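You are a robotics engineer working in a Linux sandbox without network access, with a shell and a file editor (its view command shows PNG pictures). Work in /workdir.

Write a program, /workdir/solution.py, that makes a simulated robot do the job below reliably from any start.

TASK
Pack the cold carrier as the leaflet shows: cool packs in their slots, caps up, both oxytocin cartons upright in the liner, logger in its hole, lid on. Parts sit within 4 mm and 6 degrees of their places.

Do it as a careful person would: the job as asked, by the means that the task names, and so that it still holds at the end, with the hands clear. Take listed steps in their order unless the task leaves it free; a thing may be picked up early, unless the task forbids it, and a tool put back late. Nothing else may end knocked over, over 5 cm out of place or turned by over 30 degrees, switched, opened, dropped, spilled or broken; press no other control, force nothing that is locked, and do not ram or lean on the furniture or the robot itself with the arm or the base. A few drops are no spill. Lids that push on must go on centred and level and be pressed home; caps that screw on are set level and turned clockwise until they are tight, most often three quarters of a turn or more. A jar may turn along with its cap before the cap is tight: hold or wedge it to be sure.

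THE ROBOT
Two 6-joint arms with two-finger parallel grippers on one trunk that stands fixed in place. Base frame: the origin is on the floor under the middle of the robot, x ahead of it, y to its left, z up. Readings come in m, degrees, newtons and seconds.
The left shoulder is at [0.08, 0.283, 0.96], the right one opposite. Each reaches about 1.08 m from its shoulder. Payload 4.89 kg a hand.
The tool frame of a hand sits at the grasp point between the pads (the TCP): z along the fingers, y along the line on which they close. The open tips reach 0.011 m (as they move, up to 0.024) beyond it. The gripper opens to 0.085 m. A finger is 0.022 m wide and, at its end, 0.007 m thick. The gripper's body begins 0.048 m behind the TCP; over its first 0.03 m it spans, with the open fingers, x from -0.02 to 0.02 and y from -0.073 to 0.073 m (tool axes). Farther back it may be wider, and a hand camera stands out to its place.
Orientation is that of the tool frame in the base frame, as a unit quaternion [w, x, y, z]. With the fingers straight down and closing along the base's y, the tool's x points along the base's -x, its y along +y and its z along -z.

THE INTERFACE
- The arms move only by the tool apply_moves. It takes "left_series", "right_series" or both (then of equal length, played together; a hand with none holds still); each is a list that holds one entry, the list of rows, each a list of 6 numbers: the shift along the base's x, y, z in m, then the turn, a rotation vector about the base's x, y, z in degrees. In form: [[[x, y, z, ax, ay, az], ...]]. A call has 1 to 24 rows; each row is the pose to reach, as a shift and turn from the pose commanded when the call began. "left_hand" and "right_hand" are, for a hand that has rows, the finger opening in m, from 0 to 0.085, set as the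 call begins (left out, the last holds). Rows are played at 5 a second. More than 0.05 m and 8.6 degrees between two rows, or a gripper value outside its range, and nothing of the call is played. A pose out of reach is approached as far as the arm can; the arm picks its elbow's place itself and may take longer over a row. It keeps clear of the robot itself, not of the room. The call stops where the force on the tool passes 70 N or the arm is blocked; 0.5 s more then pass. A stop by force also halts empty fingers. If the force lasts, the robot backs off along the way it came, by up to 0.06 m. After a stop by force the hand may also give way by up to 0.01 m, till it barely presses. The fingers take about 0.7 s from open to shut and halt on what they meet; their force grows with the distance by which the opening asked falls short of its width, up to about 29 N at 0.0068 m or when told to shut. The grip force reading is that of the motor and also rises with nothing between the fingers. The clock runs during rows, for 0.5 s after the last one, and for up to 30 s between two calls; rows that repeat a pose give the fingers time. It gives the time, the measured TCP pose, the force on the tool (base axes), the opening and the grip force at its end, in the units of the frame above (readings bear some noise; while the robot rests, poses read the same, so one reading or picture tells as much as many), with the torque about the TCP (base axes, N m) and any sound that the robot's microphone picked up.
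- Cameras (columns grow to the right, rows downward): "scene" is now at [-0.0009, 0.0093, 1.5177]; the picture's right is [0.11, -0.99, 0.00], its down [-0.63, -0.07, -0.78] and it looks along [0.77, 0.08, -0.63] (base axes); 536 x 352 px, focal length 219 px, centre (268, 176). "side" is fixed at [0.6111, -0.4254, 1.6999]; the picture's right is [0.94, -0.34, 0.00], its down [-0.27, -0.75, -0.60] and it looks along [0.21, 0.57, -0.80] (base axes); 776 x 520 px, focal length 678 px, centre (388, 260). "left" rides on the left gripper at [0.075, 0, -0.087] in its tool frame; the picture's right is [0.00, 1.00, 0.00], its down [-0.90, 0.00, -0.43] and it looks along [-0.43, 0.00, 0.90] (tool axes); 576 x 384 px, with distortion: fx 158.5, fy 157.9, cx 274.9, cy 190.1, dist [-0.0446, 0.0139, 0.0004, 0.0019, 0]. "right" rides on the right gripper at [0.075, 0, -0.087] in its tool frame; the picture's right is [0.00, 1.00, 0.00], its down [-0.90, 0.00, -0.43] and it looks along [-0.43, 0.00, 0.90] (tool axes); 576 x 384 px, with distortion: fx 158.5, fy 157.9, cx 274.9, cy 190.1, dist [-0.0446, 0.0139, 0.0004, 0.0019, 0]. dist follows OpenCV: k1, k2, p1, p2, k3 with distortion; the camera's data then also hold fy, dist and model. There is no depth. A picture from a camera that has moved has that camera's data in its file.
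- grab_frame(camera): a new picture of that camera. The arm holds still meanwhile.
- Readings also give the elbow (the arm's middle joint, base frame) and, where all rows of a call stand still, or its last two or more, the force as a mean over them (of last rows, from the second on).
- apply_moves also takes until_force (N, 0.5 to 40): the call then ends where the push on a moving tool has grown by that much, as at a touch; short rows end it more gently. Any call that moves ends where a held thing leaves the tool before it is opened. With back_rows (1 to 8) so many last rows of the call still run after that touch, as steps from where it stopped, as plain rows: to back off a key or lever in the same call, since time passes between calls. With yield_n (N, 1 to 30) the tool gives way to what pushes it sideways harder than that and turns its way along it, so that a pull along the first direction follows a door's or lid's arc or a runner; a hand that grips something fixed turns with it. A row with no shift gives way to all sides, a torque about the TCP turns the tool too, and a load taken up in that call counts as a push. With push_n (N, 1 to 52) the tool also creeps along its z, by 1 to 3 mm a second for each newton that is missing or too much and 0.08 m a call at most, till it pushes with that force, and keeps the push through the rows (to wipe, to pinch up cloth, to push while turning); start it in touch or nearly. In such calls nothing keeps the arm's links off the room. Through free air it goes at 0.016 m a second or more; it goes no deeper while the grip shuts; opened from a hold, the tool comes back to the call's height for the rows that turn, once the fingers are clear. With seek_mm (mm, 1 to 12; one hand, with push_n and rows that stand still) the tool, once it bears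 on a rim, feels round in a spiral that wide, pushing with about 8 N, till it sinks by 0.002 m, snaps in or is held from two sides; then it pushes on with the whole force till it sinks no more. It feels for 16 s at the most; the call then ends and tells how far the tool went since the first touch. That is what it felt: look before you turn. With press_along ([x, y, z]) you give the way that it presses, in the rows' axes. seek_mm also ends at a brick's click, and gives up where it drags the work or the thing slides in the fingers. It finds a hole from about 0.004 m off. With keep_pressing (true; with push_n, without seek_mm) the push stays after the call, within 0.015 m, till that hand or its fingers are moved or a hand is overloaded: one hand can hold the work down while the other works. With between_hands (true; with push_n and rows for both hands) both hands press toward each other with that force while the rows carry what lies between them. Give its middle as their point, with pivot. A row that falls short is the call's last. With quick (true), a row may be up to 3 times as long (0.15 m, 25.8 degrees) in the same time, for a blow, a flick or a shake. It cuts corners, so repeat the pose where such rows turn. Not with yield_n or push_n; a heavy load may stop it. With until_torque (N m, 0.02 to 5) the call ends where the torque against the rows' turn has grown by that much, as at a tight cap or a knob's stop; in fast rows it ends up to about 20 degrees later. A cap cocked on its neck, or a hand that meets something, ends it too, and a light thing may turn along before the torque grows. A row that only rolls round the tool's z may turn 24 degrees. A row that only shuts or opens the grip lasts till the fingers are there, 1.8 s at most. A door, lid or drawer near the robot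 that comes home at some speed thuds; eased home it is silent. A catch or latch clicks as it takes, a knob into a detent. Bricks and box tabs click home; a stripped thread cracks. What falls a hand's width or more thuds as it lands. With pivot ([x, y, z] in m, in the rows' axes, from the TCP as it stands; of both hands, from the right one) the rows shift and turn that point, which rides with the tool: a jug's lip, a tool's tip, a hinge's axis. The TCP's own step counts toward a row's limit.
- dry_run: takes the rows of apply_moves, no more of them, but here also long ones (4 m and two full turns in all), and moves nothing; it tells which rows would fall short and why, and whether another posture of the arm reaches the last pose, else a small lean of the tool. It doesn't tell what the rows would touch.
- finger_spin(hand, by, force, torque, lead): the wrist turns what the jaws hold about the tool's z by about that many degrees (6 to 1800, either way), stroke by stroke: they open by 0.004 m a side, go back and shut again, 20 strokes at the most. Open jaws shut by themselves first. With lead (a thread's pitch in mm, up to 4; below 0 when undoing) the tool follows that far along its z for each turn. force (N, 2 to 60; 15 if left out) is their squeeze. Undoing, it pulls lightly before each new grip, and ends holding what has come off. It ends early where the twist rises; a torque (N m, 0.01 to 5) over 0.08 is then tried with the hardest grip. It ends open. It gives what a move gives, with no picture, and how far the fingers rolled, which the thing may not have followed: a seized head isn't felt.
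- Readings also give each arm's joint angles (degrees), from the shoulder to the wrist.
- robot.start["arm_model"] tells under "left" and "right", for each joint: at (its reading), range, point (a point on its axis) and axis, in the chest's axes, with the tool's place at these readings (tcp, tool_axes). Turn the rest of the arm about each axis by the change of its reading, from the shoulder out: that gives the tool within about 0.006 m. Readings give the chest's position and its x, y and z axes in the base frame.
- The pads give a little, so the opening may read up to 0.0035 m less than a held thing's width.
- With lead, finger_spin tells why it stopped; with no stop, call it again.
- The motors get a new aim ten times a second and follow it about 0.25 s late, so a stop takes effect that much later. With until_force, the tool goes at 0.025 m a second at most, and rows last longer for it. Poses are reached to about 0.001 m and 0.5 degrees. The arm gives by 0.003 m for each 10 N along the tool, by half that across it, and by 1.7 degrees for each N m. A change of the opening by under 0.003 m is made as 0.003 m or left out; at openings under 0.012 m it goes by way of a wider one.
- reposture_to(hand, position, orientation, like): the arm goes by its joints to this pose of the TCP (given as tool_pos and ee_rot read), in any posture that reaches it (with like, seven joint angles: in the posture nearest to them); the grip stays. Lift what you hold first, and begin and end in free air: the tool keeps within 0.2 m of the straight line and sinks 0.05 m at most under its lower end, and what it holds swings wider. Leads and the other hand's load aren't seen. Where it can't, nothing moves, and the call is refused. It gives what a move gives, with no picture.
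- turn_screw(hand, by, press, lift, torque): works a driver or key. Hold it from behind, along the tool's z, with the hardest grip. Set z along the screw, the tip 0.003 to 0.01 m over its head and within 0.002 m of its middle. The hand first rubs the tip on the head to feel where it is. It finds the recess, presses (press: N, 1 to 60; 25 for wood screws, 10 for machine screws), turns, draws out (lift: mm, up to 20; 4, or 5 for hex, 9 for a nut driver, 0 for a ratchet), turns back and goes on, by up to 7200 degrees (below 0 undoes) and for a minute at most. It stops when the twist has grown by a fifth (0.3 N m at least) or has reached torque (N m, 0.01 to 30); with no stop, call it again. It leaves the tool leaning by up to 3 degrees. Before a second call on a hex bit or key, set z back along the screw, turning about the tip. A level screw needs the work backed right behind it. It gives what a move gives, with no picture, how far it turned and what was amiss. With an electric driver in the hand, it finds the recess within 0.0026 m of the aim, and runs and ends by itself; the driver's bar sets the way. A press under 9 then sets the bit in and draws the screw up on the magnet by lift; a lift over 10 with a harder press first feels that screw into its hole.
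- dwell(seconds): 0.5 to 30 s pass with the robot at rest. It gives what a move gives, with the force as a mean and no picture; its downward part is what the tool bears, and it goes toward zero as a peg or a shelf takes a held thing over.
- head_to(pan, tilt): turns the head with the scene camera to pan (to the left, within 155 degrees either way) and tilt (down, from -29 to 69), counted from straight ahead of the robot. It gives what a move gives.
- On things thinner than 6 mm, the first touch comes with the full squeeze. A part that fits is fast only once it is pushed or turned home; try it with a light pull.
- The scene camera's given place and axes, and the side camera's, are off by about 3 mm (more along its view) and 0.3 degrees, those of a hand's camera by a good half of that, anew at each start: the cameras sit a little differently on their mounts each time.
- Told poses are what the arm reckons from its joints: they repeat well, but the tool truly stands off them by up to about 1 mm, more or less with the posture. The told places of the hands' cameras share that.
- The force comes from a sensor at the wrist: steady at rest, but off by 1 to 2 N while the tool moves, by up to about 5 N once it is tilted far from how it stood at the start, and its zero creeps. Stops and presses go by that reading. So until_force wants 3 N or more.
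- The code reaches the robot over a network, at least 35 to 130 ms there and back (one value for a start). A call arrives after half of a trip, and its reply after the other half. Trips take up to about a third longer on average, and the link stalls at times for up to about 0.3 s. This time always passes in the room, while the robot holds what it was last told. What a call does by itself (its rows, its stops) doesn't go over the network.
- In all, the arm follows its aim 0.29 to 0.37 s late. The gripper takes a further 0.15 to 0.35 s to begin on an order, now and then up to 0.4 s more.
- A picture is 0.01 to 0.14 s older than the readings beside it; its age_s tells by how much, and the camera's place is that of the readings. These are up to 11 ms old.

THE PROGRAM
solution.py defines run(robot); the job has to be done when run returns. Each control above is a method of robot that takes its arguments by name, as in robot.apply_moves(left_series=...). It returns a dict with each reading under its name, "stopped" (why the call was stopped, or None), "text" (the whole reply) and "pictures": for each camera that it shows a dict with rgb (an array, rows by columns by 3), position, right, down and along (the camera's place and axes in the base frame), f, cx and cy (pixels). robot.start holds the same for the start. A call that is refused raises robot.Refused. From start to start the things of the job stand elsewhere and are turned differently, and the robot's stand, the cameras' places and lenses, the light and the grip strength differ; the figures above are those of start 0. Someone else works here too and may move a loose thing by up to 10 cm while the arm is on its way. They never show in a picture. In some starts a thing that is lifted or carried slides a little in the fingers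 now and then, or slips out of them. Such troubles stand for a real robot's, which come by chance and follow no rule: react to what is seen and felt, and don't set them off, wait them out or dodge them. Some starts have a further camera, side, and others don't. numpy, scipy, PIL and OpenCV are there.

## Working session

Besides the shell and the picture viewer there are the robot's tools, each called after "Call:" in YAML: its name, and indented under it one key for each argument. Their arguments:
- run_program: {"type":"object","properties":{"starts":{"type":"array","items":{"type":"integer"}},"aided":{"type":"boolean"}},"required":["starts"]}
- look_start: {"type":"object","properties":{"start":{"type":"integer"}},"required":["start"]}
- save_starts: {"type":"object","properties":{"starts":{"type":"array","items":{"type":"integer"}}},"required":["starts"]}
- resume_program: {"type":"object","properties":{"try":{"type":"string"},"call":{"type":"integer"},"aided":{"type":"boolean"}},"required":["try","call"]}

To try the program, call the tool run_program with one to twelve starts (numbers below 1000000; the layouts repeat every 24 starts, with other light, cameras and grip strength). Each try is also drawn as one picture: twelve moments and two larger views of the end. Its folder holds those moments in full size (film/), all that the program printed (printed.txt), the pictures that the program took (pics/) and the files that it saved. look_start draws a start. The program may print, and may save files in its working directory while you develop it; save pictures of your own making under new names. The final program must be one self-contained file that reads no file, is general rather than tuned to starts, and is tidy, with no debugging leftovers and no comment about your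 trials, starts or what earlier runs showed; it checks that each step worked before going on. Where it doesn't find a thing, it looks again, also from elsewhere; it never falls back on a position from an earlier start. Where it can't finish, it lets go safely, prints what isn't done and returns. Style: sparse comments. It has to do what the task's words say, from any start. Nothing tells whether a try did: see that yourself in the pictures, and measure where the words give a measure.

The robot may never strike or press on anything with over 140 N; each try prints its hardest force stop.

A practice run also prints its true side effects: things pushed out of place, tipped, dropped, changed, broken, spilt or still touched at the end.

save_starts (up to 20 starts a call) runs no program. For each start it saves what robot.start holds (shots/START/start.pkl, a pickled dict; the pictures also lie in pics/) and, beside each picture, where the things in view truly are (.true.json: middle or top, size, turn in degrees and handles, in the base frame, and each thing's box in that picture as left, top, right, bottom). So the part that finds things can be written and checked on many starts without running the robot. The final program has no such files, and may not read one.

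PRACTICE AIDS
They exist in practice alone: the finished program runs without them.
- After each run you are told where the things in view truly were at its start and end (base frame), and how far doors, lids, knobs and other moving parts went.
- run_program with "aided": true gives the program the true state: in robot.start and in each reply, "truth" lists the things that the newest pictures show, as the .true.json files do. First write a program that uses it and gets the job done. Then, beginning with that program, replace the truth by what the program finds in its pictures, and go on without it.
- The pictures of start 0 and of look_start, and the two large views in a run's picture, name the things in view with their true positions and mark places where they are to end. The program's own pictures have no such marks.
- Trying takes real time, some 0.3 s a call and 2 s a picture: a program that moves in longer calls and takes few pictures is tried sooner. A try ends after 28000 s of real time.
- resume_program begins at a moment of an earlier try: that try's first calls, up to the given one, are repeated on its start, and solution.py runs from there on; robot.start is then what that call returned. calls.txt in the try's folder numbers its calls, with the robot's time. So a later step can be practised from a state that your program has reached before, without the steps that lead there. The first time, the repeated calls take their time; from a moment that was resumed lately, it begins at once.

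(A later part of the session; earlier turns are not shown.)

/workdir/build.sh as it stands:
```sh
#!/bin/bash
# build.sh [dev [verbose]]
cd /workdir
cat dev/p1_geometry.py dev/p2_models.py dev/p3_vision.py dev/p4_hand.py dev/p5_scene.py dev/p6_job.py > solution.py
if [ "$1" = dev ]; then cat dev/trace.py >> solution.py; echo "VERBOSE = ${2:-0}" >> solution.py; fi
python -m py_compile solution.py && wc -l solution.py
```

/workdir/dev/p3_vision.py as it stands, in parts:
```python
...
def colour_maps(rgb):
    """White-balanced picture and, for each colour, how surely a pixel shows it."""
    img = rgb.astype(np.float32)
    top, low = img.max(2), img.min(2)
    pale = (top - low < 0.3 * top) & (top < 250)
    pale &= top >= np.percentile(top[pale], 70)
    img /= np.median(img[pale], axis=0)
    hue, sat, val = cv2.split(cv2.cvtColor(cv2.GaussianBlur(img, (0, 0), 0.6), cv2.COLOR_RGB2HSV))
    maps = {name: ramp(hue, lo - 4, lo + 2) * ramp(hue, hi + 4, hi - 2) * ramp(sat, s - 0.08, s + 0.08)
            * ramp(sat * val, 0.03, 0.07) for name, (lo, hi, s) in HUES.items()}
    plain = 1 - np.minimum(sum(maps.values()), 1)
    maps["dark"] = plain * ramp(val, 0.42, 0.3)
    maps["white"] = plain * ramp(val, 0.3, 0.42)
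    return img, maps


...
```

```bash
cd /workdir && cat dev/p5_scene.py
```

```text
# ---------------------------------------------------------------- the scene

STAND_FLOOR = 4 * MM
UPRIGHT = [np.eye(4)]
TOPPLED = [turn(X, 90), turn(X, -90), turn(Y, 90), turn(Y, -90), turn(X, 180)]
LEANING = [turn(axis, a) for axis in (X, Y) for a in (-60, -30, 30, 60, 120, -120)]


def shade(blocks):
    return Boxes(moved(np.eye(4), blocks, 0.7 * MM))


class Thing:
    def __init__(self, model, pose):
        self.model, self.pose = model, pose
        self.seat, self.stand, self.lost = None, None, False

    @property
    def middle(self):
        return place(self.pose, self.model.middle)

    @property
    def upright(self):
        return angle(self.pose[:3, 2], Z) < 10

    @property
    def solids(self):
        return [] if self.lost else moved(self.pose, self.model.solids)


class Scene:
    """What is known of the things on the bench. Packed things ride with the carrier."""

    def __init__(self, bench):
        self.bench, self.things, self.walls, self.ground = bench, [], [], None

    @property
    def carrier(self):
        return self.things[0]

    def all(self, model):
        return [t for t in self.things if t.model is model]

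    def put(self, thing, pose):
        thing.pose, thing.lost = pose, False
        if thing.model.stand and thing.upright and abs(pose[2, 3] - self.bench - STAND_FLOOR) < 2.5 * MM:
            thing.stand = moved(pose, [thing.model.stand])[0]
        for packed in self.things:
            if packed.seat is not None:
                packed.pose = self.carrier.pose @ packed.seat

    def blocks(self, *without):
        return [b for t in self.things if t not in without for b in t.solids] + [
            t.stand for t in self.things if t.stand]

    def cover(self, *without):
        return shade(self.blocks(*without))

    def obstacles(self, *without):
        return Boxes(self.blocks(*without) + self.walls)

    def ceiling(self, *without):
        tops = [place(t.pose, t.model.shell)[:, 2].max() for t in self.things if t not in without and not t.lost]
        return max(tops + [self.bench + 0.11]) + 15 * MM

    def bound(self):
        """Take the bench as level under all things, and what lies behind the last of them as a wall."""
        points = np.vstack([place(t.pose, t.model.shell) for t in self.things])
        self.ground = cv2.convexHull(points[:, :2].astype(np.float32))
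        near, far = points[:, 0].min() - 0.1, points[:, 0].max() + 0.04
        self.walls = [(shift(near + 0.5, 0, self.bench - 0.2), np.array([0.5, 1, 0.2])),
                      (shift(far, 0, self.bench) @ turn(Y, 12) @ shift(0.1), np.array([0.1, 1, 0.32]))]

    def fit(self, model, guess, views, without=(), reaches=(5, 3, 2)):
        """Fit a thing as resting flat on the bench or in its stand if it nearly does, else as free."""
        middle, blocks, sigma = place(guess, model.middle), self.blocks(*without), FREE
        axis = guess[:3, np.abs(guess[2, :3]).argmax()]
        flat = twist(np.r_[0, 0, 0, np.cross(axis * np.sign(axis[2]), Z)]) @ frame(guess[:3, :3])
        flat = frame(pos=middle) @ flat @ shift(*-model.middle)
        low = place(flat, model.shell)[:, 2].min() - self.bench
        if abs(axis[2]) > np.cos(np.radians(2.5)) and abs(low - 2 * MM) < 5 * MM:
            stands = bool(model.stand) and flat[2, 2] > 0.9 and low > 2 * MM
            guess, sigma = raised(flat, stands * STAND_FLOOR - low), RESTING
            blocks += moved(guess, [model.stand] * stands)
        return Fit(model, guess, views, shade(blocks), sigma, frame(pos=middle), reaches)

    def search(self, model, views, middle, span, postures=UPRIGHT, lifts=(0,), without=(), count=5):
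        """Fits of the model within span of middle, the best first."""
        pitch, level = np.clip(model.size.min() / 5, 5 * MM, 12 * MM), len(lifts) == 1
        line = np.arange(-span, span + pitch / 2, pitch)
        grid = np.stack(np.meshgrid(line, line, [0]), -1).reshape(-1, 3) + [middle[0], middle[1], self.bench]
        others = self.cover(*without)
        solid = Boxes([b for t in self.things if t not in without and (level or t.model is not CARRIER)
                       for b in t.solids])
        jitter = spread(4, 4, 0, 0, 0, 5) if level else spread(4, 4, 4, *[10 * (len(postures) > 1)] * 2, 6)
        guesses = []
        for posture in postures:
            about, erect = posture @ shift(z=-model.key_height), posture[2, 2] == 1
            height = -place(about, model.shell)[:, 2].min() + STAND_FLOOR * bool(model.stand and erect)
            centres = likely_places(model, np.vstack([grid + (height + lift) * Z for lift in lifts]), views)
            centres = centres[solid.distance(centres) > 2 * MM]
            yaws = np.arange(0, max(model.symmetry, 1) if erect else 360, 10 if erect else 20)
            poses = np.array([turn(Z, yaw) @ about for yaw in yaws])[None].repeat(len(centres), 0)
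            poses[:, :, :3, 3] += centres[:, None]
            guesses += peaks(model, poses.reshape(-1, 4, 4), views, others, count, jitter)
        if len(guesses) > 2 * count:
            guesses = distinct(model, np.array(guesses), merit(model, guesses, views, others), 2 * count)
        fits = []
        for guess in guesses:
            fit = self.fit(model, guess, views, without, (5, 4, 3))
            twins = [fit.pose @ turn(Z, a) for a in model.twins]
            fits.append(self.fit(model, twins[merit(model, twins, views, others).argmax()], views, without, (3, 2)))
        fits = [f for f in fits if solid.distance(place(f.pose, model.middle)[None])[0] > 0]
        return sorted(fits, key=lambda f: -f.score)

    def collect(self, model, count, views):
        """Add things of this kind until there are count of them."""
        if len(self.all(model)) < count:
            for fit in self.search(model, views, self.carrier.middle, 0.4, count=2 * count + 3):
                free = self.cover().distance(place(fit.pose, model.middle)[None])[0] > 2 * MM
                if fit.good and free and len(self.all(model)) < count:
                    self.things.append(Thing(model, fit.pose))
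                    self.put(self.things[-1], fit.pose)
        return len(self.all(model)) == count

    def in_sight(self, thing, view, share):
        distance = np.linalg.norm(thing.middle - view.eye)
        whole = thing.model.area / 4 * view.focal.prod() / distance ** 2
        area = agreement(thing.model, [thing.pose], [view], self.cover(thing))[1][0]
        return distance < 0.45 and area > max(share * whole, 40)

    def measure(self, thing, views):
        """Correct the thing's pose from these views; False if they don't show it there."""
        fit = self.fit(thing.model, thing.pose, views, [thing])
        if fit.good:
            self.put(thing, fit.pose)
        return fit.good

    def regain(self, thing, views, anyhow):
        """Seek a thing that isn't where it was: standing, or else lying or caught on others."""
        tries = [(UPRIGHT, (0,), 0.15)]
        if anyhow:
            tries = [(UPRIGHT + TOPPLED, (0,), 0.35), (UPRIGHT + TOPPLED + LEANING, np.arange(0, 0.125, 0.008), 0.2)]
        riders = [t for t in self.things if t is thing or thing is self.carrier and t.seat is not None]
        fits = []
        for postures, lifts, span in tries:
            fits += [f for f in self.search(thing.model, views, thing.middle, span, postures, lifts, riders) if f.good]
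            if fits and fits[0].score > 0.7:
                break
        if fits:
            thing.stand = None if thing.pose[2, 3] < self.bench + 0.01 else thing.stand
            self.put(thing, max(fits, key=lambda f: f.score).pose)
        return bool(fits)

    def spots(self, thing):
        """Free places on the bench for the thing's middle, the roomiest first."""
        left, near, wide, deep = cv2.boundingRect(np.round(self.ground / MM).astype(np.int32))
        grid = np.array([(x * MM, y * MM, self.bench + 0.01) for x in range(left, left + wide, 10)
                         for y in range(near, near + deep, 10)])
        inside = np.array([cv2.pointPolygonTest(self.ground, tuple(p[:2]), True) for p in grid])
        room = np.minimum(Boxes(self.blocks(thing)).distance(grid), inside + 0.03) * (inside > 0.02)
        chosen = []
        for i in np.argsort(-room):
            if room[i] > 0.02 and all(np.linalg.norm(grid[i] - p) > 0.04 for p in chosen):
                chosen.append(grid[i])
        return chosen[:8]


# ---------------------------------------------------------------- choosing a grip

Grip = namedtuple("Grip", "tool width cost")
Plan = namedtuple("Plan", "cost hand grip opening goal")


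@functools.cache
def grips(model):
    """Ways to hold a model: the tool's pose in its frame, the width held and what speaks against it."""
    along, across = np.meshgrid(np.arange(0.5, 37), np.arange(-10.5, 11))
    found = []
    for yaws, width, breadth, low, high in model.holds:
        for side in (0, 90, 180, 270):
            half, top = (breadth, (high - low) / 2) if side % 180 == 0 else ((high - low) / 2, breadth)
            offsets = (0, 0.35, -0.35, 0.6, -0.6, 0.8, -0.8) if half > 10 else (0,)
            for tilt, bite, offset in itertools.product(range(-50, 51, 5), (6, 10, 14, 17, 20), offsets):
                sin, cos = np.sin(np.radians(tilt)), np.cos(np.radians(tilt))
                u, z = offset * half + bite / 2 * sin / cos, top - bite
                on = (abs(u - along * sin + across * cos) < half) & (abs(z + along * cos + across * sin) < top)
                depth = on.sum() / min(22, 2 * half, 2 * top)
                if depth < 9:
                    continue
                held = shift(u * MM, 0, z * MM) @ turn(Y, -tilt) @ DOWN @ shift(z=-tip_reach(width * MM))
                cost = 0.2 * (20 - min(depth, 20)) + 1.5 * abs(offset) * min(half / 30, 1) + 0.7 * (breadth > width)
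                for yaw in yaws:
                    tool = shift(z=(low + high) / 2 * MM) @ turn(Z, yaw) @ turn(Y, side) @ held
                    eye = place(tool, CAMERA)
                    flank = (np.abs(eye[:2]) - model.size[:2] / 2).max() / max(eye[2], 0.05)
                    found.append(Grip(tool, width * MM, cost + 8 * np.clip(0.2 - flank, 0, 0.25)))
    return sorted(found, key=lambda g: g.cost)


def release_height(tool, width, obstacles):
    """How far over this pose the fingers are free to open."""
    return obstacles.rise(place(tool, hand_points(width, min(width + SLACK, OPENEST))), 1.5 * MM)


def plan(scene, hands, thing, goals, most_drop):
    """The best hand, grip and goal for moving the thing; goals are (pose, cost)."""
    obstacles, itself = scene.obstacles(thing), Boxes(thing.solids)
    ceiling, best, known = scene.ceiling(thing), Plan(np.inf, *[None] * 4), {}

    def remembered(function, hand, pose, grip):
        tool = pose @ grip.tool
        key = function, hand, grip.width, (np.round(tool[:3], 4) + 0.0).tobytes()
        if key not in known:
            known[key] = function(hand, pose, tool, grip.width)
        return known[key]

    def strain(hand, pose, tool, _):
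        if tool[2, 2] > -np.cos(np.radians(58)) or hand.strain(tool) == np.inf:
            return np.inf
        lift = ceiling - place(pose, thing.model.shell)[:, 2].min()
        return max(hand.strain(tool, obstacles), hand.strain(raised(tool, max(lift, 0))))

    def fall(_, pose, tool, width):
        drop = release_height(tool, width, obstacles) / MM
        return 0.12 * drop + 0.2 * max(drop - 25, 0) if drop <= most_drop / MM else np.inf

    def entry(grip):
        tool, choices = thing.pose @ grip.tool, [(np.inf, None)]
        for play in (9, 6, 4):
            opening = min(grip.width + 2 * play * MM, OPENEST)
            room = obstacles.room(place(tool, hand_points(opening, grip.width))) / MM
            if room > 1.5 and itself.room(place(tool, hand_points(opening))) > 3 * MM:
                choices.append((0.6 * max(7 - room, 0) + 0.3 * (9 - play), opening))
            if room > 7:
                break
        return min(choices, key=lambda c: c[0])

    for grip, hand in itertools.product(grips(thing.model), hands):
        if grip.cost >= best.cost:
            break
        cost = grip.cost + remembered(strain, hand, thing.pose, grip)
        ends = []
        for n, (goal, extra) in enumerate(goals if cost < best.cost else []):
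            total = cost + extra + remembered(strain, hand, goal, grip)
            if total < best.cost:
                ends.append((total + remembered(fall, None, goal, grip), n))
        if ends and min(ends)[0] < best.cost:
            (total, n), (tight, opening) = min(ends), entry(grip)
            if total + tight < best.cost:
                best = Plan(total + tight, hand, grip, opening, n)
    return best if best.hand else None
```

```bash
cd /workdir && cat dev/p6_job.py; cat dev/trace.py; cat dev/dbg.py; cat t.py
```

```text
# ---------------------------------------------------------------- the job

ROUGH_BENCH = 0.85
FIRM, SLID = spread(0.6, 0.5, 0.6, 0.4, 0.5, 0.4), spread(10, 0.6, 10, 0.6, 12, 0.6)
SEATED = spread(1, 1, 3, 0.7, 0.7, 1.5)
NUDGES = np.array([(0, 0), (0, 0), (1, 0), (-1, 0), (0, 1), (0, -1), (2, 0), (-2, 0)]) * 0.9 * MM


class Job:
    def __init__(self, robot):
        self.robot, self.scene = robot, Scene(ROUGH_BENCH)
        self.hands = [Hand(robot, name) for name in ("left", "right")]

    # -- looking

    def park(self, hand):
        spot = np.r_[hand.base[:2] + (0.47, 0), self.scene.bench + 0.33]
        goal = frame(pos=spot) @ DOWN
        if hand.held:
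            swing = turn(Z, -heading(hand.pose[:3, 3] - hand.base))
            goal = frame((swing @ hand.pose)[:3, :3], spot)
        if np.linalg.norm(hand.pose[:3, 3] - spot) > 0.03:
            hand.travel(goal, self.scene.ceiling(hand.held))

    def make_way(self, hand):
        for other in self.hands:
            if other is not hand:
                self.park(other)

    def view_from(self, hand, tool):
        self.make_way(hand)
        hand.travel(tool, self.scene.ceiling() + 0.02, None if hand.width > 0.08 else OPENEST)
        return hand.look()

    def tour(self, middle, offsets, distance, spin, lean):
        """Views of places round middle, each taken by the nearer free hand."""
        views = []
        for offset in offsets:
            target = np.r_[middle[:2] + offset, self.scene.bench + 0.06]
            free = sorted((h for h in self.hands if not h.held), key=lambda h: np.linalg.norm(h.base - target))
            for hand in free:
                tool = hand.vantage(target, distance, spin, lean)
                if tool is not None:
                    views.append(self.view_from(hand, tool))
                    break
        return views

    def sweeps(self):
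        """Views of the whole bench, each lot from new sides."""
        corners = [(0, 0.16), (0.17, 0.12), (0.17, -0.12), (0, -0.18)]
        for spin, lean, wide in ((0, 5, 1), (80, 0, 1), (-80, 0, 1.3), (150, 25, 1)):
            corners = corners[::-1]
            yield self.tour(self.scene.carrier.middle, np.array(corners) * [1, wide], 0.28, spin, lean)

    def sight_carrier(self):
        pan, tilt = self.robot.start["head pan, tilt"]
        for aside in (0, 25, -25):
            if aside:
                self.robot.head_to(pan=pan + aside, tilt=tilt)
            view = View(self.robot.grab_frame(camera="scene")["pictures"]["scene"])
            for fit in self.scene.search(CARRIER, [view], (0.7, 0), 0.45)[:2]:
                if fit.fill > 0.5:
                    yield fit.pose

    def calibrate(self, hand, rough, first):
        """Calibrate the hand's camera on the carrier; returns the views taken."""
        scene, target = self.scene, place(rough, 0.08 * Z)
        tools = [hand.vantage(target, d, spin, lean) for d, spin, lean in
                 ((0.28, 0, 25), (0.22, 85, 0), (0.2, 0, 0), (0.22, -85, 0), (0.24, -150, 25))]
        views = [self.view_from(hand, tool) for tool in tools if tool is not None]
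        lifts = np.arange(-0.03, 0.031, 0.015) if first else (0,)
        for fit in scene.search(CARRIER, views, target, 0.09, lifts=lifts, without=scene.things, count=2)[:1]:
            guess = frame(pos=fit.pose[:3, 3]) @ turn(Z, heading(fit.pose[:3, 0]))
            pose = hand.calibrate(views, guess if first else at_height(guess, scene.bench), 10 if first else 0.7)
            if pose is not None:
                scene.bench, scene.things = (scene.bench + pose[2, 3]) / 2, [Thing(CARRIER, pose)]
                if first:
                    scene.bench = pose[2, 3]
                return views
        return []

    def survey(self):
        scene, views = self.scene, []
        for hand in self.hands:
            self.park(hand)
        for hand in self.hands:
            known = [t.pose for t in scene.things]
            for rough in itertools.chain(known, self.sight_carrier()):
                taken = self.calibrate(hand, rough, not known)
                if taken:
                    views += taken
                    break
                self.park(hand)
            else:
                raise Trouble("the carrier wasn't found")
        kinds = [(LID, 1), (LINER, 1), (CARTON, 2), (PACK, 4), (LOGGER, 1)]
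        for n, more in enumerate(self.sweeps()):
            views = views[-8 if n else 0:] + more
            missing = [model.name for model, count in kinds if not scene.collect(model, count, views)]
            if not missing:
                break
        scene.bound()

    def seek(self, thing):
        """Look for a thing that isn't where it was, near its last place first."""
        scene, views = self.scene, []
        thing.lost = True
        near = (self.tour(thing.middle, [(0, 0)], 0.3, 0, 10) + self.tour(thing.middle, [(0, 0)], 0.26, spin, 0)
                for spin in (80,))
        for more in itertools.chain(near, self.sweeps()):
            views = views[-6:] + more
            if scene.regain(thing, views, True):
                return
        raise Trouble(f"the {thing.model.name} wasn't found")

    def review(self, view, target):
        """Check the loose things in this view; True if any of them has moved."""
        scene, changed = self.scene, False
        for thing in sorted(scene.things, key=lambda t: t is not target):
            before = thing.pose
            if thing.seat is not None or thing.lost or not (thing is target or scene.in_sight(thing, view, 0.5)):
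                continue
            if not scene.measure(thing, [view]) and not scene.regain(thing, [view], False):
                self.seek(thing)
                return True
            changed |= not close(before, thing.pose, 6, 8 if thing.model.symmetry else 180)
        return changed

    # -- picking up

    def fetch(self, thing, goals, most_drop):
        """Pick the thing up with a grip that suits one of the goals; None if there is no such grip."""
        scene = self.scene
        for _ in range(5):
            chosen = plan(scene, self.hands, thing, goals(), most_drop)
            if chosen is None:
                return None
            hand, grip = chosen.hand, chosen.grip
            self.make_way(hand)
            hand.travel(thing.pose @ grip.tool, scene.ceiling(), chosen.opening)
            if not self.review(hand.look(), thing):
                break
        else:
            raise Trouble(f"the {thing.model.name} isn't seen twice in one place")
        tool = thing.pose @ grip.tool
        hand.line(at_height(tool, hand.pose[2, 3]))
        if not hand.line(tool, until_force=5):
            raise Trouble(f"the fingers met something above the {thing.model.name}")
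        view = hand.look()
        if not scene.measure(thing, [view]) and agreement(thing.model, [thing.pose], [view])[0][0] < 0.5:
            raise Trouble(f"the {thing.model.name} isn't between the fingers")
        if not close(thing.pose @ grip.tool, tool, 5, 6 if thing.model.symmetry else 180):
            raise Trouble(f"the {thing.model.name} has moved")
        off = place(inv(hand.pose) @ thing.pose, grip.tool[:3, 3])[1]
        if abs(off) > 0.8 * MM:
            hand.line(hand.pose @ shift(y=off))
        hand.open_to(grip.width - SQUEEZE)
        hand.held_width = grip.width
        if not hand.gripping:
            hand.open_to(chosen.opening)
            raise Trouble(f"the fingers didn't close on the {thing.model.name}")
        seen = inv(hand.pose) @ thing.pose @ grip.tool
        pitch = np.degrees(rotvec(seen)[1])
        hand.held, hand.grip = thing, shift(seen[0, 3], 0, seen[2, 3]) @ turn(Y, pitch) @ inv(grip.tool)
        thing.seat = None
        hand.lift(scene.ceiling(thing))
        return chosen

    def measure_held(self, hand, view):
        """Find how the thing lies in the fingers now."""
        thing, tool = hand.held, hand.pose
        if not hand.gripping:
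            raise Trouble(f"the {thing.model.name} has left the fingers")
        guess, others = tool @ hand.grip, self.scene.cover(thing)
        fit = Fit(thing.model, guess, [view], others, SLID, tool)
        if fit.good and close(fit.pose, guess, 2.5, 1.5):
            fit = Fit(thing.model, guess, [view], others, FIRM, tool, (3, 2))
        elif fit.score < 0.7:
            slides = itertools.product(range(-15, 16, 3), range(-9, 22, 3), range(-44, 45, 4))
            poses = [tool @ shift(x * MM, 0, z * MM) @ turn(Y, a) @ hand.grip for x, z, a in slides]
            guesses = distinct(thing.model, np.array(poses), merit(thing.model, poses, [view]), 4)
            fits = [Fit(thing.model, g, [view], others, SLID, tool) for g in guesses]
            fit = max(fits + [fit], key=lambda f: f.score * f.edges)
        if fit.good:
            hand.grip = inv(tool) @ fit.pose
        thing.pose = tool @ hand.grip

    # -- putting in

    def align(self, hand, goal, height):
        """Bring the held thing square over goal (a pose in the carrier), its foot at this height."""
        scene, thing = self.scene, hand.held
        for _ in range(4):
            view, before = hand.look(), scene.carrier.pose
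            self.measure_held(hand, view)
            if not scene.measure(scene.carrier, [view]):
                hand.lift(scene.ceiling(thing))
                self.seek(scene.carrier)
                self.make_way(hand)
            wanted = at_height(scene.carrier.pose @ goal, height)
            if not close(before, scene.carrier.pose, 5, 5) or not close(thing.pose, wanted, 8, 5):
                hand.travel(wanted @ inv(hand.grip), scene.ceiling(thing))
            if not hand.line(wanted @ inv(hand.grip), until_force=5):
                raise Trouble(f"the {thing.model.name} met something over the carrier")
            if close(thing.pose, wanted, 1.5, 1):
                return
        raise Trouble(f"the {thing.model.name} doesn't come to rest over its seat")

    def insert(self, hand, seat, mouth):
        """Lower the held thing into its seat as far as the fingers can go, and let go."""
        scene, thing = self.scene, hand.held
        hand.travel(scene.carrier.pose @ seat @ inv(hand.grip), scene.ceiling(thing))
        self.align(hand, seat, scene.ceiling(thing))
        for nudge in NUDGES:
            rim = scene.carrier.pose[2, 3] + mouth
            toward = unit((hand.pose[:3, 0] @ scene.carrier.pose[:3, :3])[:2])
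            goal = shift(*(nudge[0] * toward + nudge[1] * toward[::-1] * (-1, 1))) @ seat
            if not hand.line(at_height(scene.carrier.pose @ goal, rim + 5 * MM) @ inv(hand.grip), until_force=5):
                raise Trouble(f"the {thing.model.name} met something over its seat")
            self.align(hand, goal, rim + 5 * MM)
            home = scene.carrier.pose @ goal @ inv(hand.grip)
            drop = release_height(home, hand.width, scene.obstacles(thing))
            end = raised(home, drop if drop else -2 * MM)
            begun = at_height(end, max(end[2, 3], hand.pose[2, 3] - 11 * MM))
            hand.play(between(hand.pose, begun, step=2.5 * MM) + between(begun, end), until_force=6)
            thing.pose = hand.pose @ hand.grip
            left = hand.pose[2, 3] - home[2, 3]
            if not hand.gripping:
                break
            if left < 3 * MM or thing.pose[2, 3] < rim - 0.035:
                break
            hand.line(raised(hand.pose, rim + 5 * MM - thing.pose[2, 3]))
        else:
            raise Trouble(f"the {thing.model.name} doesn't go in")
        self.release(hand)

    def release(self, hand):
        thing = hand.held
        thing.pose, hand.held = hand.pose @ hand.grip, None
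        hand.open_to(hand.held_width + SLACK)
        hand.lift(self.scene.ceiling())

    def inspect(self, view, thing, seat):
        """How far the thing stands over its seat; None if it isn't seen in it."""
        scene = self.scene
        scene.measure(scene.carrier, [view])
        home = scene.carrier.pose @ seat
        heights = np.arange(0, max(thing.pose[2, 3] - home[2, 3], 0) + 8 * MM, 6 * MM)
        fits = [Fit(thing.model, raised(home, z), [view], scene.cover(thing), SEATED, raised(home, z + 0.05))
                for z in heights]
        fit = max(fits, key=lambda f: f.score * f.support)
        if fit.good and close(at_height(fit.pose, home[2, 3]), home, 4.5, 6 if thing.model.symmetry else 180):
            thing.pose = fit.pose
            return fit.pose[2, 3] - home[2, 3]

    def press(self, thing, seat, force):
        """Push the thing down into its seat with shut fingers; returns the hand used."""
        scene, model = self.scene, thing.model
        obstacles, options = scene.obstacles(thing), []
        spot = np.array([0, 0, model.size[2]]) + (model is LINER) * np.array([28, 28, 0]) * MM
        for hand, yaw, lean in itertools.product(self.hands, range(0, 360, 15), (0, 8, 16, 24)):
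            lowest = tip_reach(0) + 11 * MM * np.tan(np.radians(lean))
            tool = frame(pos=place(scene.carrier.pose @ seat, spot)) @ turn(Z, yaw) @ turn(Y, -lean) @ DOWN
            tool = tool @ shift(z=-lowest)
            rise = obstacles.rise(place(tool, hand_points(0)), MM)
            over = hand.hover(tool, scene.ceiling(), hand_points(0))
            options.append((hand.strain(over, obstacles) + rise / MM, hand, raised(tool, rise or -5 * MM)))
        cost, hand, tool = min(options, key=lambda o: o[0])
        if cost == np.inf:
            raise Trouble(f"the {model.name} is out of reach")
        self.make_way(hand)
        hand.travel(tool, scene.ceiling(), 0.0)
        hand.line(tool, step=3 * MM, until_force=force)
        hand.lift(scene.ceiling())
        hand.open_to(OPENEST)
        return hand

    def free_seats(self, model, seats):
        """The seats still empty, in every turn that suits the model, each with its cost."""
        packed = [t.seat for t in self.scene.all(model) if t.seat is not None]
        seats = [s for s in seats if all(gap(s, p)[0] > 0.01 for p in packed)]
        if model is CARTON:
            x, y = self.scene.all(LINER)[0].seat[:2, 3]
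            side = np.sign(seats[0][1, 3])
            middle = (y + side * 30.5 * MM + packed[0][1, 3] + side * 14 * MM) / 2 if packed else None
            seats = [shift(x, y + np.sign(s[1, 3]) * 15.5 * MM if middle is None else middle, s[2, 3]) for s in seats]
        turns = range(0, 360, min(model.symmetry, 180) or 30)
        return [(s @ turn(Z, a), 3 * (a % (model.symmetry or a or 1) > 0)) for s in seats for a in turns]

    def pack(self, model, seats, mouth):
        """Put one more thing of this kind into the carrier."""
        scene = self.scene
        loose = [t for t in scene.all(model) if t.seat is None]
        if not loose:
            raise Trouble(f"a {model.name} wasn't found")
        thing = min(loose, key=lambda t: t.middle[0])
        seats = self.free_seats(model, seats)
        for _ in range(6):
            try:
                if thing.lost:
                    self.seek(thing)
                chosen = self.fetch(thing, lambda: [(scene.carrier.pose @ s, c) for s, c in seats], 0.045)
                if chosen is None:
                    raise Trouble("no grip")
                seat, hand = seats[chosen.goal][0], chosen.hand
                self.insert(hand, seat, mouth)
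                proud = self.inspect(hand.look(), thing, seat)
                if proud is not None and (proud > 3 * MM or model is LID):
                    hand = self.press(thing, seat, 25 if model is LID else 10)
                    proud = self.inspect(hand.look(), thing, seat)
                if proud is not None and proud < 3 * MM:
                    thing.seat = inv(scene.carrier.pose) @ at_height(thing.pose, thing.pose[2, 3] - proud)
                    return
                thing.lost = proud is None
            except Trouble as why:
                print("again:", why)
                self.recover()
        raise Trouble(f"a {model.name} wouldn't go in")

    def recover(self):
        for hand in self.hands:
            if hand.held and not hand.gripping:
                hand.held.pose, hand.held.lost, hand.held = hand.pose @ hand.grip, True, None
            if hand.held:
                raise Trouble("still holding")
            hand.lift(self.scene.ceiling())

    def work(self):
        self.survey()
        for model, seats, mouth in STEPS:
            for _ in seats:
                self.pack(model, seats, mouth)
        for hand in self.hands:
            self.park(hand)


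def run(robot):
    job = Job(robot)
    try:
        job.work()
    except Trouble as why:
        print("Not done:", why)


# ================= development tracing =================
import pickle, time, traceback
np.set_printoptions(precision=1, suppress=True, linewidth=200)
_NAMES = {'cold carrier': CARRIER, 'cool pack': PACK, 'liner cup': LINER, 'purple oxytocin carton': CARTON, 'temperature logger': LOGGER, 'carrier lid': LID}
_S = dict(truth=[], t=0, job=None, looks=[], call=0, last={})
_out = open('trace.txt', 'w')
def _p(*a): print('%5.0f #%d' % (_S['t'], _S['call']), *a, file=_out, flush=True)
def _true(model, pose):
    c = place(pose, model.middle)
    ts = [t for t in _S['truth'] if _NAMES.get(t['name']) is model]
    if not ts: return ''
    t = min(ts, key=lambda t: np.linalg.norm(np.array(t['centre']) - c))
    sym = model.symmetry or 1
    return 'err %s yaw %.1f tilt %.1f/%s' % ((c - t['centre']) * 1e3, (heading(pose[:3, 0]) - t['yaw'] + sym / 2) % sym - sym / 2, angle(pose[:3, 2], Z), t['tilt'])
def _f(f): return 'fill %.2f sup %.2f n %d%s' % (f.fill, f.support, f.edges, '' if f.good else ' BAD')
class _Robot:
    def __init__(s, r): s.r = r; s.start = r.start; s.Refused = r.Refused
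    def __getattr__(s, name):
        def call(**k):
            r = getattr(s.r, name)(**k); _S['call'] += 1
            if r.get('truth'):
                _S['truth'] = r['truth']
                for t in r['truth']:
                    if 'pack' not in t['name'] and 'carton' not in t['name']:
                        o = _S['last'].get(t['name'])
                        if o is not None and np.linalg.norm(np.array(o) - t['centre']) > 0.003 and not any(h.held and _NAMES.get(t['name']) is h.held.model for h in _S['job'].hands): _p('   TRUE MOVE', t['name'], o, t['centre'], t['tilt'])
                        _S['last'][t['name']] = t['centre']
            _S['t'] = r.get('t', _S['t'])
            if name == 'grab_frame': _S['pic'] = r['pictures'][k['camera']]
            if name == 'apply_moves':
                h = 'left' if 'left_series' in k else 'right'
                heard = r['text'][r['text'].find('heard'):][:40].split('\n')[0] if 'heard' in r['text'] else ''
                if r['stopped'] or heard: _p('   STOP', h, (r['stopped'] or '')[:150], 'F', r[h + '_wrist_force'], 'w', r[h + '_grip_width'], 'z', r[h + '_tool_pos'][2], heard)
            return r
        return call
_fits = []
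_Fi = Fit.__init__
def _fi(s, *a, **k): _Fi(s, *a, **k); _fits.append(s)
Fit.__init__ = _fi
def _wrap(cls, name, post):
    f = getattr(cls, name)
    def g(*a, **k):
        _fits.clear(); t0 = time.time()
        try: r = f(*a, **k)
        except Trouble as e: _p(name, 'TROUBLE', e); raise
        post(r, time.time() - t0, *a); return r
    setattr(cls, name, g)
def _look(r, dt, h):
    sc = _S['job'].scene
    _S['looks'].append(dict(call=_S['call'], pic=_S['pic'], hand=h.name, tool=h.pose, width=h.width, told=r.told, mount=h.mount, truth=_S['truth'], bench=sc.bench, held=sc.things.index(h.held) if h.held else None, grip=h.grip,
                            things=[(t.model.name, t.pose, t.seat, t.stand, t.lost) for t in sc.things]))
_wrap(Hand, 'look', _look)
_wrap(Hand, 'calibrate', lambda r, dt, h, *a: _p('calib', h.name, h.mount[:3, 3] * 1e3, np.round(np.degrees(rotvec(h.mount)), 2).tolist(), None if r is None else ('%.4f' % r[2, 3], _true(CARRIER, r))))
_wrap(Scene, 'collect', lambda r, dt, sc, m, *a: _p('collect', m.name, r, '%.1fs' % dt, [_true(m, t.pose) for t in sc.all(m)], ['%.2f/%.2f' % (f.fill, f.support) for f in sorted(_fits, key=lambda f: -f.score)[:a[0] + 3]]))
def _meas(r, dt, sc, t, v):
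    f = _fits[-1]; d = np.linalg.norm(t.middle - v[0].eye)
    if not r or f.score < 0.65 or d < 0.2 and _S.get('verbose'): _p('  measure', t.model.name, 'd %.2f' % d, _f(f), _true(t.model, f.pose))
_wrap(Scene, 'measure', _meas)
_wrap(Scene, 'regain', lambda r, dt, sc, t, *a: _p('  regain', t.model.name, r, '%.1fs' % dt, np.round(t.middle, 3).tolist(), _true(t.model, t.pose), ['%.2f/%.2f' % (f.fill, f.support) for f in sorted(_fits, key=lambda f: -f.score)[:4]]))
_wrap(Job, 'fetch', lambda r, dt, j, t, *a: _p('fetched', t.model.name, r and (r.hand.name, 'cost %.1f w %.1f/%.0f tilt %.0f' % (r.cost, r.hand.width * 1e3, r.opening * 1e3, np.degrees(np.arcsin(-r.grip.tool[2, 0]))), r.grip.tool[:3, 3] * 1e3)))
_mh = Job.measure_held
def _held(j, h, v):
    g = h.grip; _fits.clear(); _mh(j, h, v)
    d = inv(h.pose) @ _fits[0].pose
    if _S.get('verbose') or not close(h.grip, g, 1.5, 1) or _fits[-1].score < 0.6:
        _p('  held', _f(_fits[0]), 'loose', (d - g)[:3, 3] * 1e3, np.degrees(rotvec(d @ inv(g))), 'took', (h.grip - g)[:3, 3] * 1e3, len(_fits), _true(h.held.model, h.held.pose))
Job.measure_held = _held
_wrap(Job, 'inspect', lambda r, dt, j, v, t, s: _p('inspect', t.model.name, None if r is None else '%.1f' % (r * 1e3), (inv(j.scene.carrier.pose) @ t.pose)[:3, 3] * 1e3, _f(max(_fits[-9:], key=lambda f: f.score * f.support)), _true(t.model, t.pose)))
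_rel = Job.release
def _release(j, h):
    _p('release', h.held.model.name, (inv(j.scene.carrier.pose) @ h.pose @ h.grip)[:3, 3] * 1e3); _rel(j, h)
Job.release = _release
_wrap(Job, 'press', lambda r, dt, *a: _p('pressed'))
_wrap(Job, 'seek', lambda r, dt, j, t: _p('sought', t.model.name))
_Ji = Job.__init__
def _ji(s, r): _Ji(s, r); _S['job'] = s
Job.__init__ = _ji
_run = run
def run(robot):
    _S['verbose'] = VERBOSE
    try: _run(_Robot(robot))
    except Exception: _p(traceback.format_exc()); print(traceback.format_exc()[-600:])
    _p('end')
    pickle.dump(_S['looks'], open('looks.pkl', 'wb'))
import sys,pickle,glob,json,time
sys.path.insert(0,'/workdir/dev')
for f in ['p1_geometry','p2_models','p3_vision','p4_hand','p5_scene','p6_job']: exec(open(f'/workdir/dev/{f}.py').read())
from vt import tile
np.set_printoptions(precision=2,suppress=True,linewidth=200)
MODELS={m.name:m for m in (CARRIER,PACK,LINER,CARTON,LOGGER,LID)}
NAMES={'cold carrier':CARRIER,'cool pack':PACK,'liner cup':LINER,'purple oxytocin carton':CARTON,'temperature logger':LOGGER,'carrier lid':LID}
def load(run): return pickle.load(open(glob.glob('/workdir/runs/%03d_*/looks.pkl'%int(run))[0],'rb'))
def mkview(l,mount=None):
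    v=View(l['pic']); v.told=l['told'].copy(); v.pose=v.told@(l['mount'] if mount is None else mount)
    v.blind=blind_mask(v,l['tool'],l['width']) if 'blind_mask' in globals() else v.cover(moved(l['tool'],jaws(l['width'])+HAND_BODY[:1]),2); return v
def mkscene(l):
    sc=Scene(l['bench'])
    for n,p,s,st,lost in l['things']:
        t=Thing(MODELS[n],p); t.seat,t.stand,t.lost=s,st,lost; sc.things.append(t)
    return sc
def tpose(t): return shift(t['centre'][0],t['centre'][1],t['foot_top_z'][0])@turn(Z,t['yaw'])
def draw(v,items,S=3,crop=True,label=''):
    im=cv2.resize((np.clip(v.img*200,0,255)).astype(np.uint8)[...,::-1],None,fx=S,fy=S,interpolation=cv2.INTER_CUBIC)
    cs,_=cv2.findContours(cv2.resize(v.blind.astype(np.uint8),None,fx=S,fy=S,interpolation=0),cv2.RETR_LIST,cv2.CHAIN_APPROX_SIMPLE); cv2.drawContours(im,cs,-1,(0,255,255),1)
    al=[]
    for model,pose,others in items:
        m=Match(v,model,pose,others,2); al.append(v.project(place(pose,model.shell)))
        for o in model.outlines:
            p,n=v.outline(place(pose,o[0]),2.5)
            for u in v.project(p): cv2.circle(im,tuple(np.round((u+.5)*S-.5).astype(int)),0,(0,0,255),-1)
        for u,e in zip(v.project(place(pose,m.points)),m.error(pose)): cv2.circle(im,tuple(np.round((u+.5)*S-.5).astype(int)),1,(0,255,0) if abs(e)<1 else (0,165,255),-1)
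    if crop and al:
        a=np.vstack(al)*S; lo=np.clip(a.min(0)-25,0,None).astype(int); hi=np.clip(a.max(0)+25,0,None).astype(int); im=im[lo[1]:hi[1],lo[0]:hi[0]].copy()
    cv2.putText(im,label,(3,14),0,.5,(255,0,255),1); return im
def save(ims,cols,name='m'):
    im=tile(ims,cols); k=min(1,1700/im.shape[1],1300/im.shape[0]); cv2.imwrite(f'/workdir/view/{name}.png',cv2.resize(im,None,fx=k,fy=k,interpolation=cv2.INTER_AREA))
exec(open('dev/dbg.py').read())
L=load(10); sc=mkscene(L[-1]); sc=mkscene([l for l in L if l['call']>66][0]); ims=[]
mo={h:[l for l in L if l['hand']==h][-1]['mount'] for h in('left','right')}
V=[mkview(l,mo[l['hand']]) for l in L[:14]]
t0=time.time(); F=sc.search(LOGGER,V,sc.carrier.middle,0.4); print([(f.fill,f.support,f.edges,f.pose[:3,3]*1e3) for f in F],time.time()-t0)
G=F[0].pose
for v in V:
    o=shade(sc.blocks()+moved(G,[LOGGER.stand])); a=agreement(LOGGER,[G],[v],o)[:,0]
    if a[1]>5:
        ims.append(draw(v,[(LOGGER,G,o)],5,label='%.2f %d'%tuple(a)))
        v.img=np.dstack([v.maps['orange'],v.maps['dark'],v.maps['white']*.4]); v.maps=dict(v.maps); ims.append(draw(v,[(LOGGER,G,o)],5))
save(ims,10)
```

```bash
cd /workdir && sed -i 's/stands = bool(model.stand) and flat\[2, 2\] > 0.9 and low > 2 \* MM/stands = bool(model.stand and flat[2, 2] > 0.9 and low > 2 * MM)/' dev/p5_scene.py && python t.py && echo OK
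```

```text
[(np.float64(0.7246754668931735), np.float64(0.9514563106796117), np.int64(98), array([917.87, 125.72, 854.81])), (np.float64(0.6994894555083677), np.float64(0.9038461538461539), np.int64(94), array([917.78, 125.64, 854.82])), (np.float64(0.6889414392418891), np.float64(0.9142857142857143), np.int64(96), array([917.91, 125.57, 854.74]))] 0.7726128101348877
OK
```

View /workdir/view/m.png

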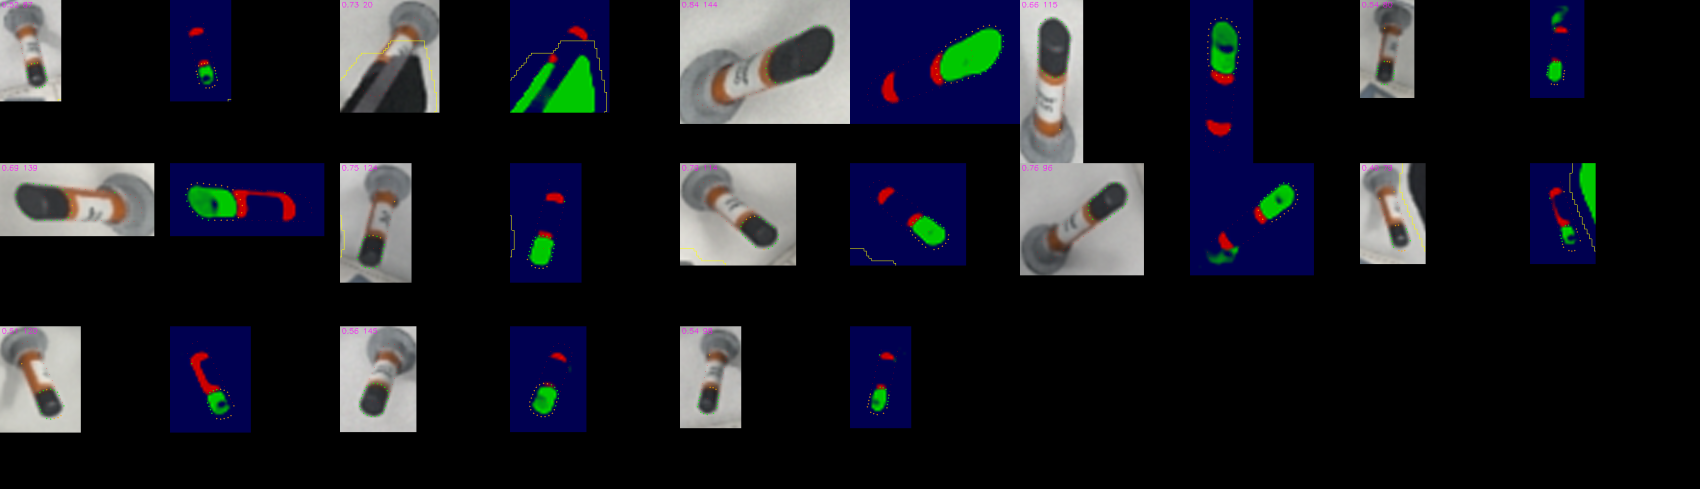

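```bash
cd /workdir && sed -i 's/maps\["dark"\] = plain \* ramp(val, 0.42, 0.3)/maps["dark"] = plain * ramp(val, 0.52, 0.4)/' dev/p3_vision.py && python t.py && ./build.sh dev 1
```

```text
[(np.float64(0.818223032971709), np.float64(0.941747572815534), np.int64(97), array([917.98, 125.62, 854.73])), (np.float64(0.813657480643574), np.float64(0.9333333333333333), np.int64(98), array([918.29, 125.49, 854.12])), (np.float64(0.7689081043741246), np.float64(0.8878504672897196), np.int64(95), array([917.77, 125.61, 854.76]))] 0.7509021759033203
1439 solution.py
```

Call:
run_program:
  starts: [0]
  aided: true

```text
start 0: the program ran to its end; ended at 369 s after 206 calls; force stops 0; side effects: none; picture: runs/011_start0/film.png
truly, at the start (base frame, m): cold carrier middle [0.738, 0.085, 0.897], turned -84.0 degrees; cool pack middle [0.703, 0.244, 0.907], turned -90.0 degrees; cool pack middle [0.755, 0.243, 0.907], turned -90.0 degrees; cool pack middle [0.807, 0.243, 0.907], turned -90.0 degrees; cool pack middle [0.859, 0.243, 0.907], turned -90.0 degrees; liner cup middle [0.723, -0.078, 0.893], turned -67.0 degrees; purple oxytocin carton middle [0.797, -0.17, 0.9], turned 2.0 degrees; purple oxytocin carton middle [0.815, -0.085, 0.9], turned -87.0 degrees; temperature logger middle [0.919, 0.125, 0.896], turned -118.0 degrees; carrier lid middle [0.932, -0.071, 0.886], turned -92.0 degrees; cool pack stand middle [0.781, 0.243, 0.862], turned -90.0 degrees
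truly, at the end (base frame, m): cold carrier middle [0.738, 0.085, 0.897], turned -84.0 degrees; cool pack middle [0.785, 0.09, 0.917], turned -84.0 degrees; cool pack middle [0.692, 0.079, 0.917], turned -84.0 degrees; cool pack middle [0.742, 0.038, 0.917], turned -174.0 degrees; cool pack middle [0.733, 0.131, 0.917], turned -172.0 degrees; liner cup middle [0.738, 0.084, 0.907], turned -84.0 degrees; purple oxytocin carton middle [0.722, 0.082, 0.918], turned -84.0 degrees; purple oxytocin carton middle [0.751, 0.086, 0.918], turned -85.0 degrees; temperature logger middle [0.695, 0.031, 0.926], turned -68.0 degrees; carrier lid middle [0.932, -0.071, 0.886], turned -92.0 degrees; cool pack stand middle [0.781, 0.243, 0.862], turned -90.0 degrees; logger stand middle [0.919, 0.125, 0.861], turned -118.0 degrees; leaflet middle [1.102, 0.032, 0.997], turned -89.0 degrees
again: no grip
again: no grip
again: no grip
again: no grip
again: no grip
Not done: a logger wouldn't go in
```

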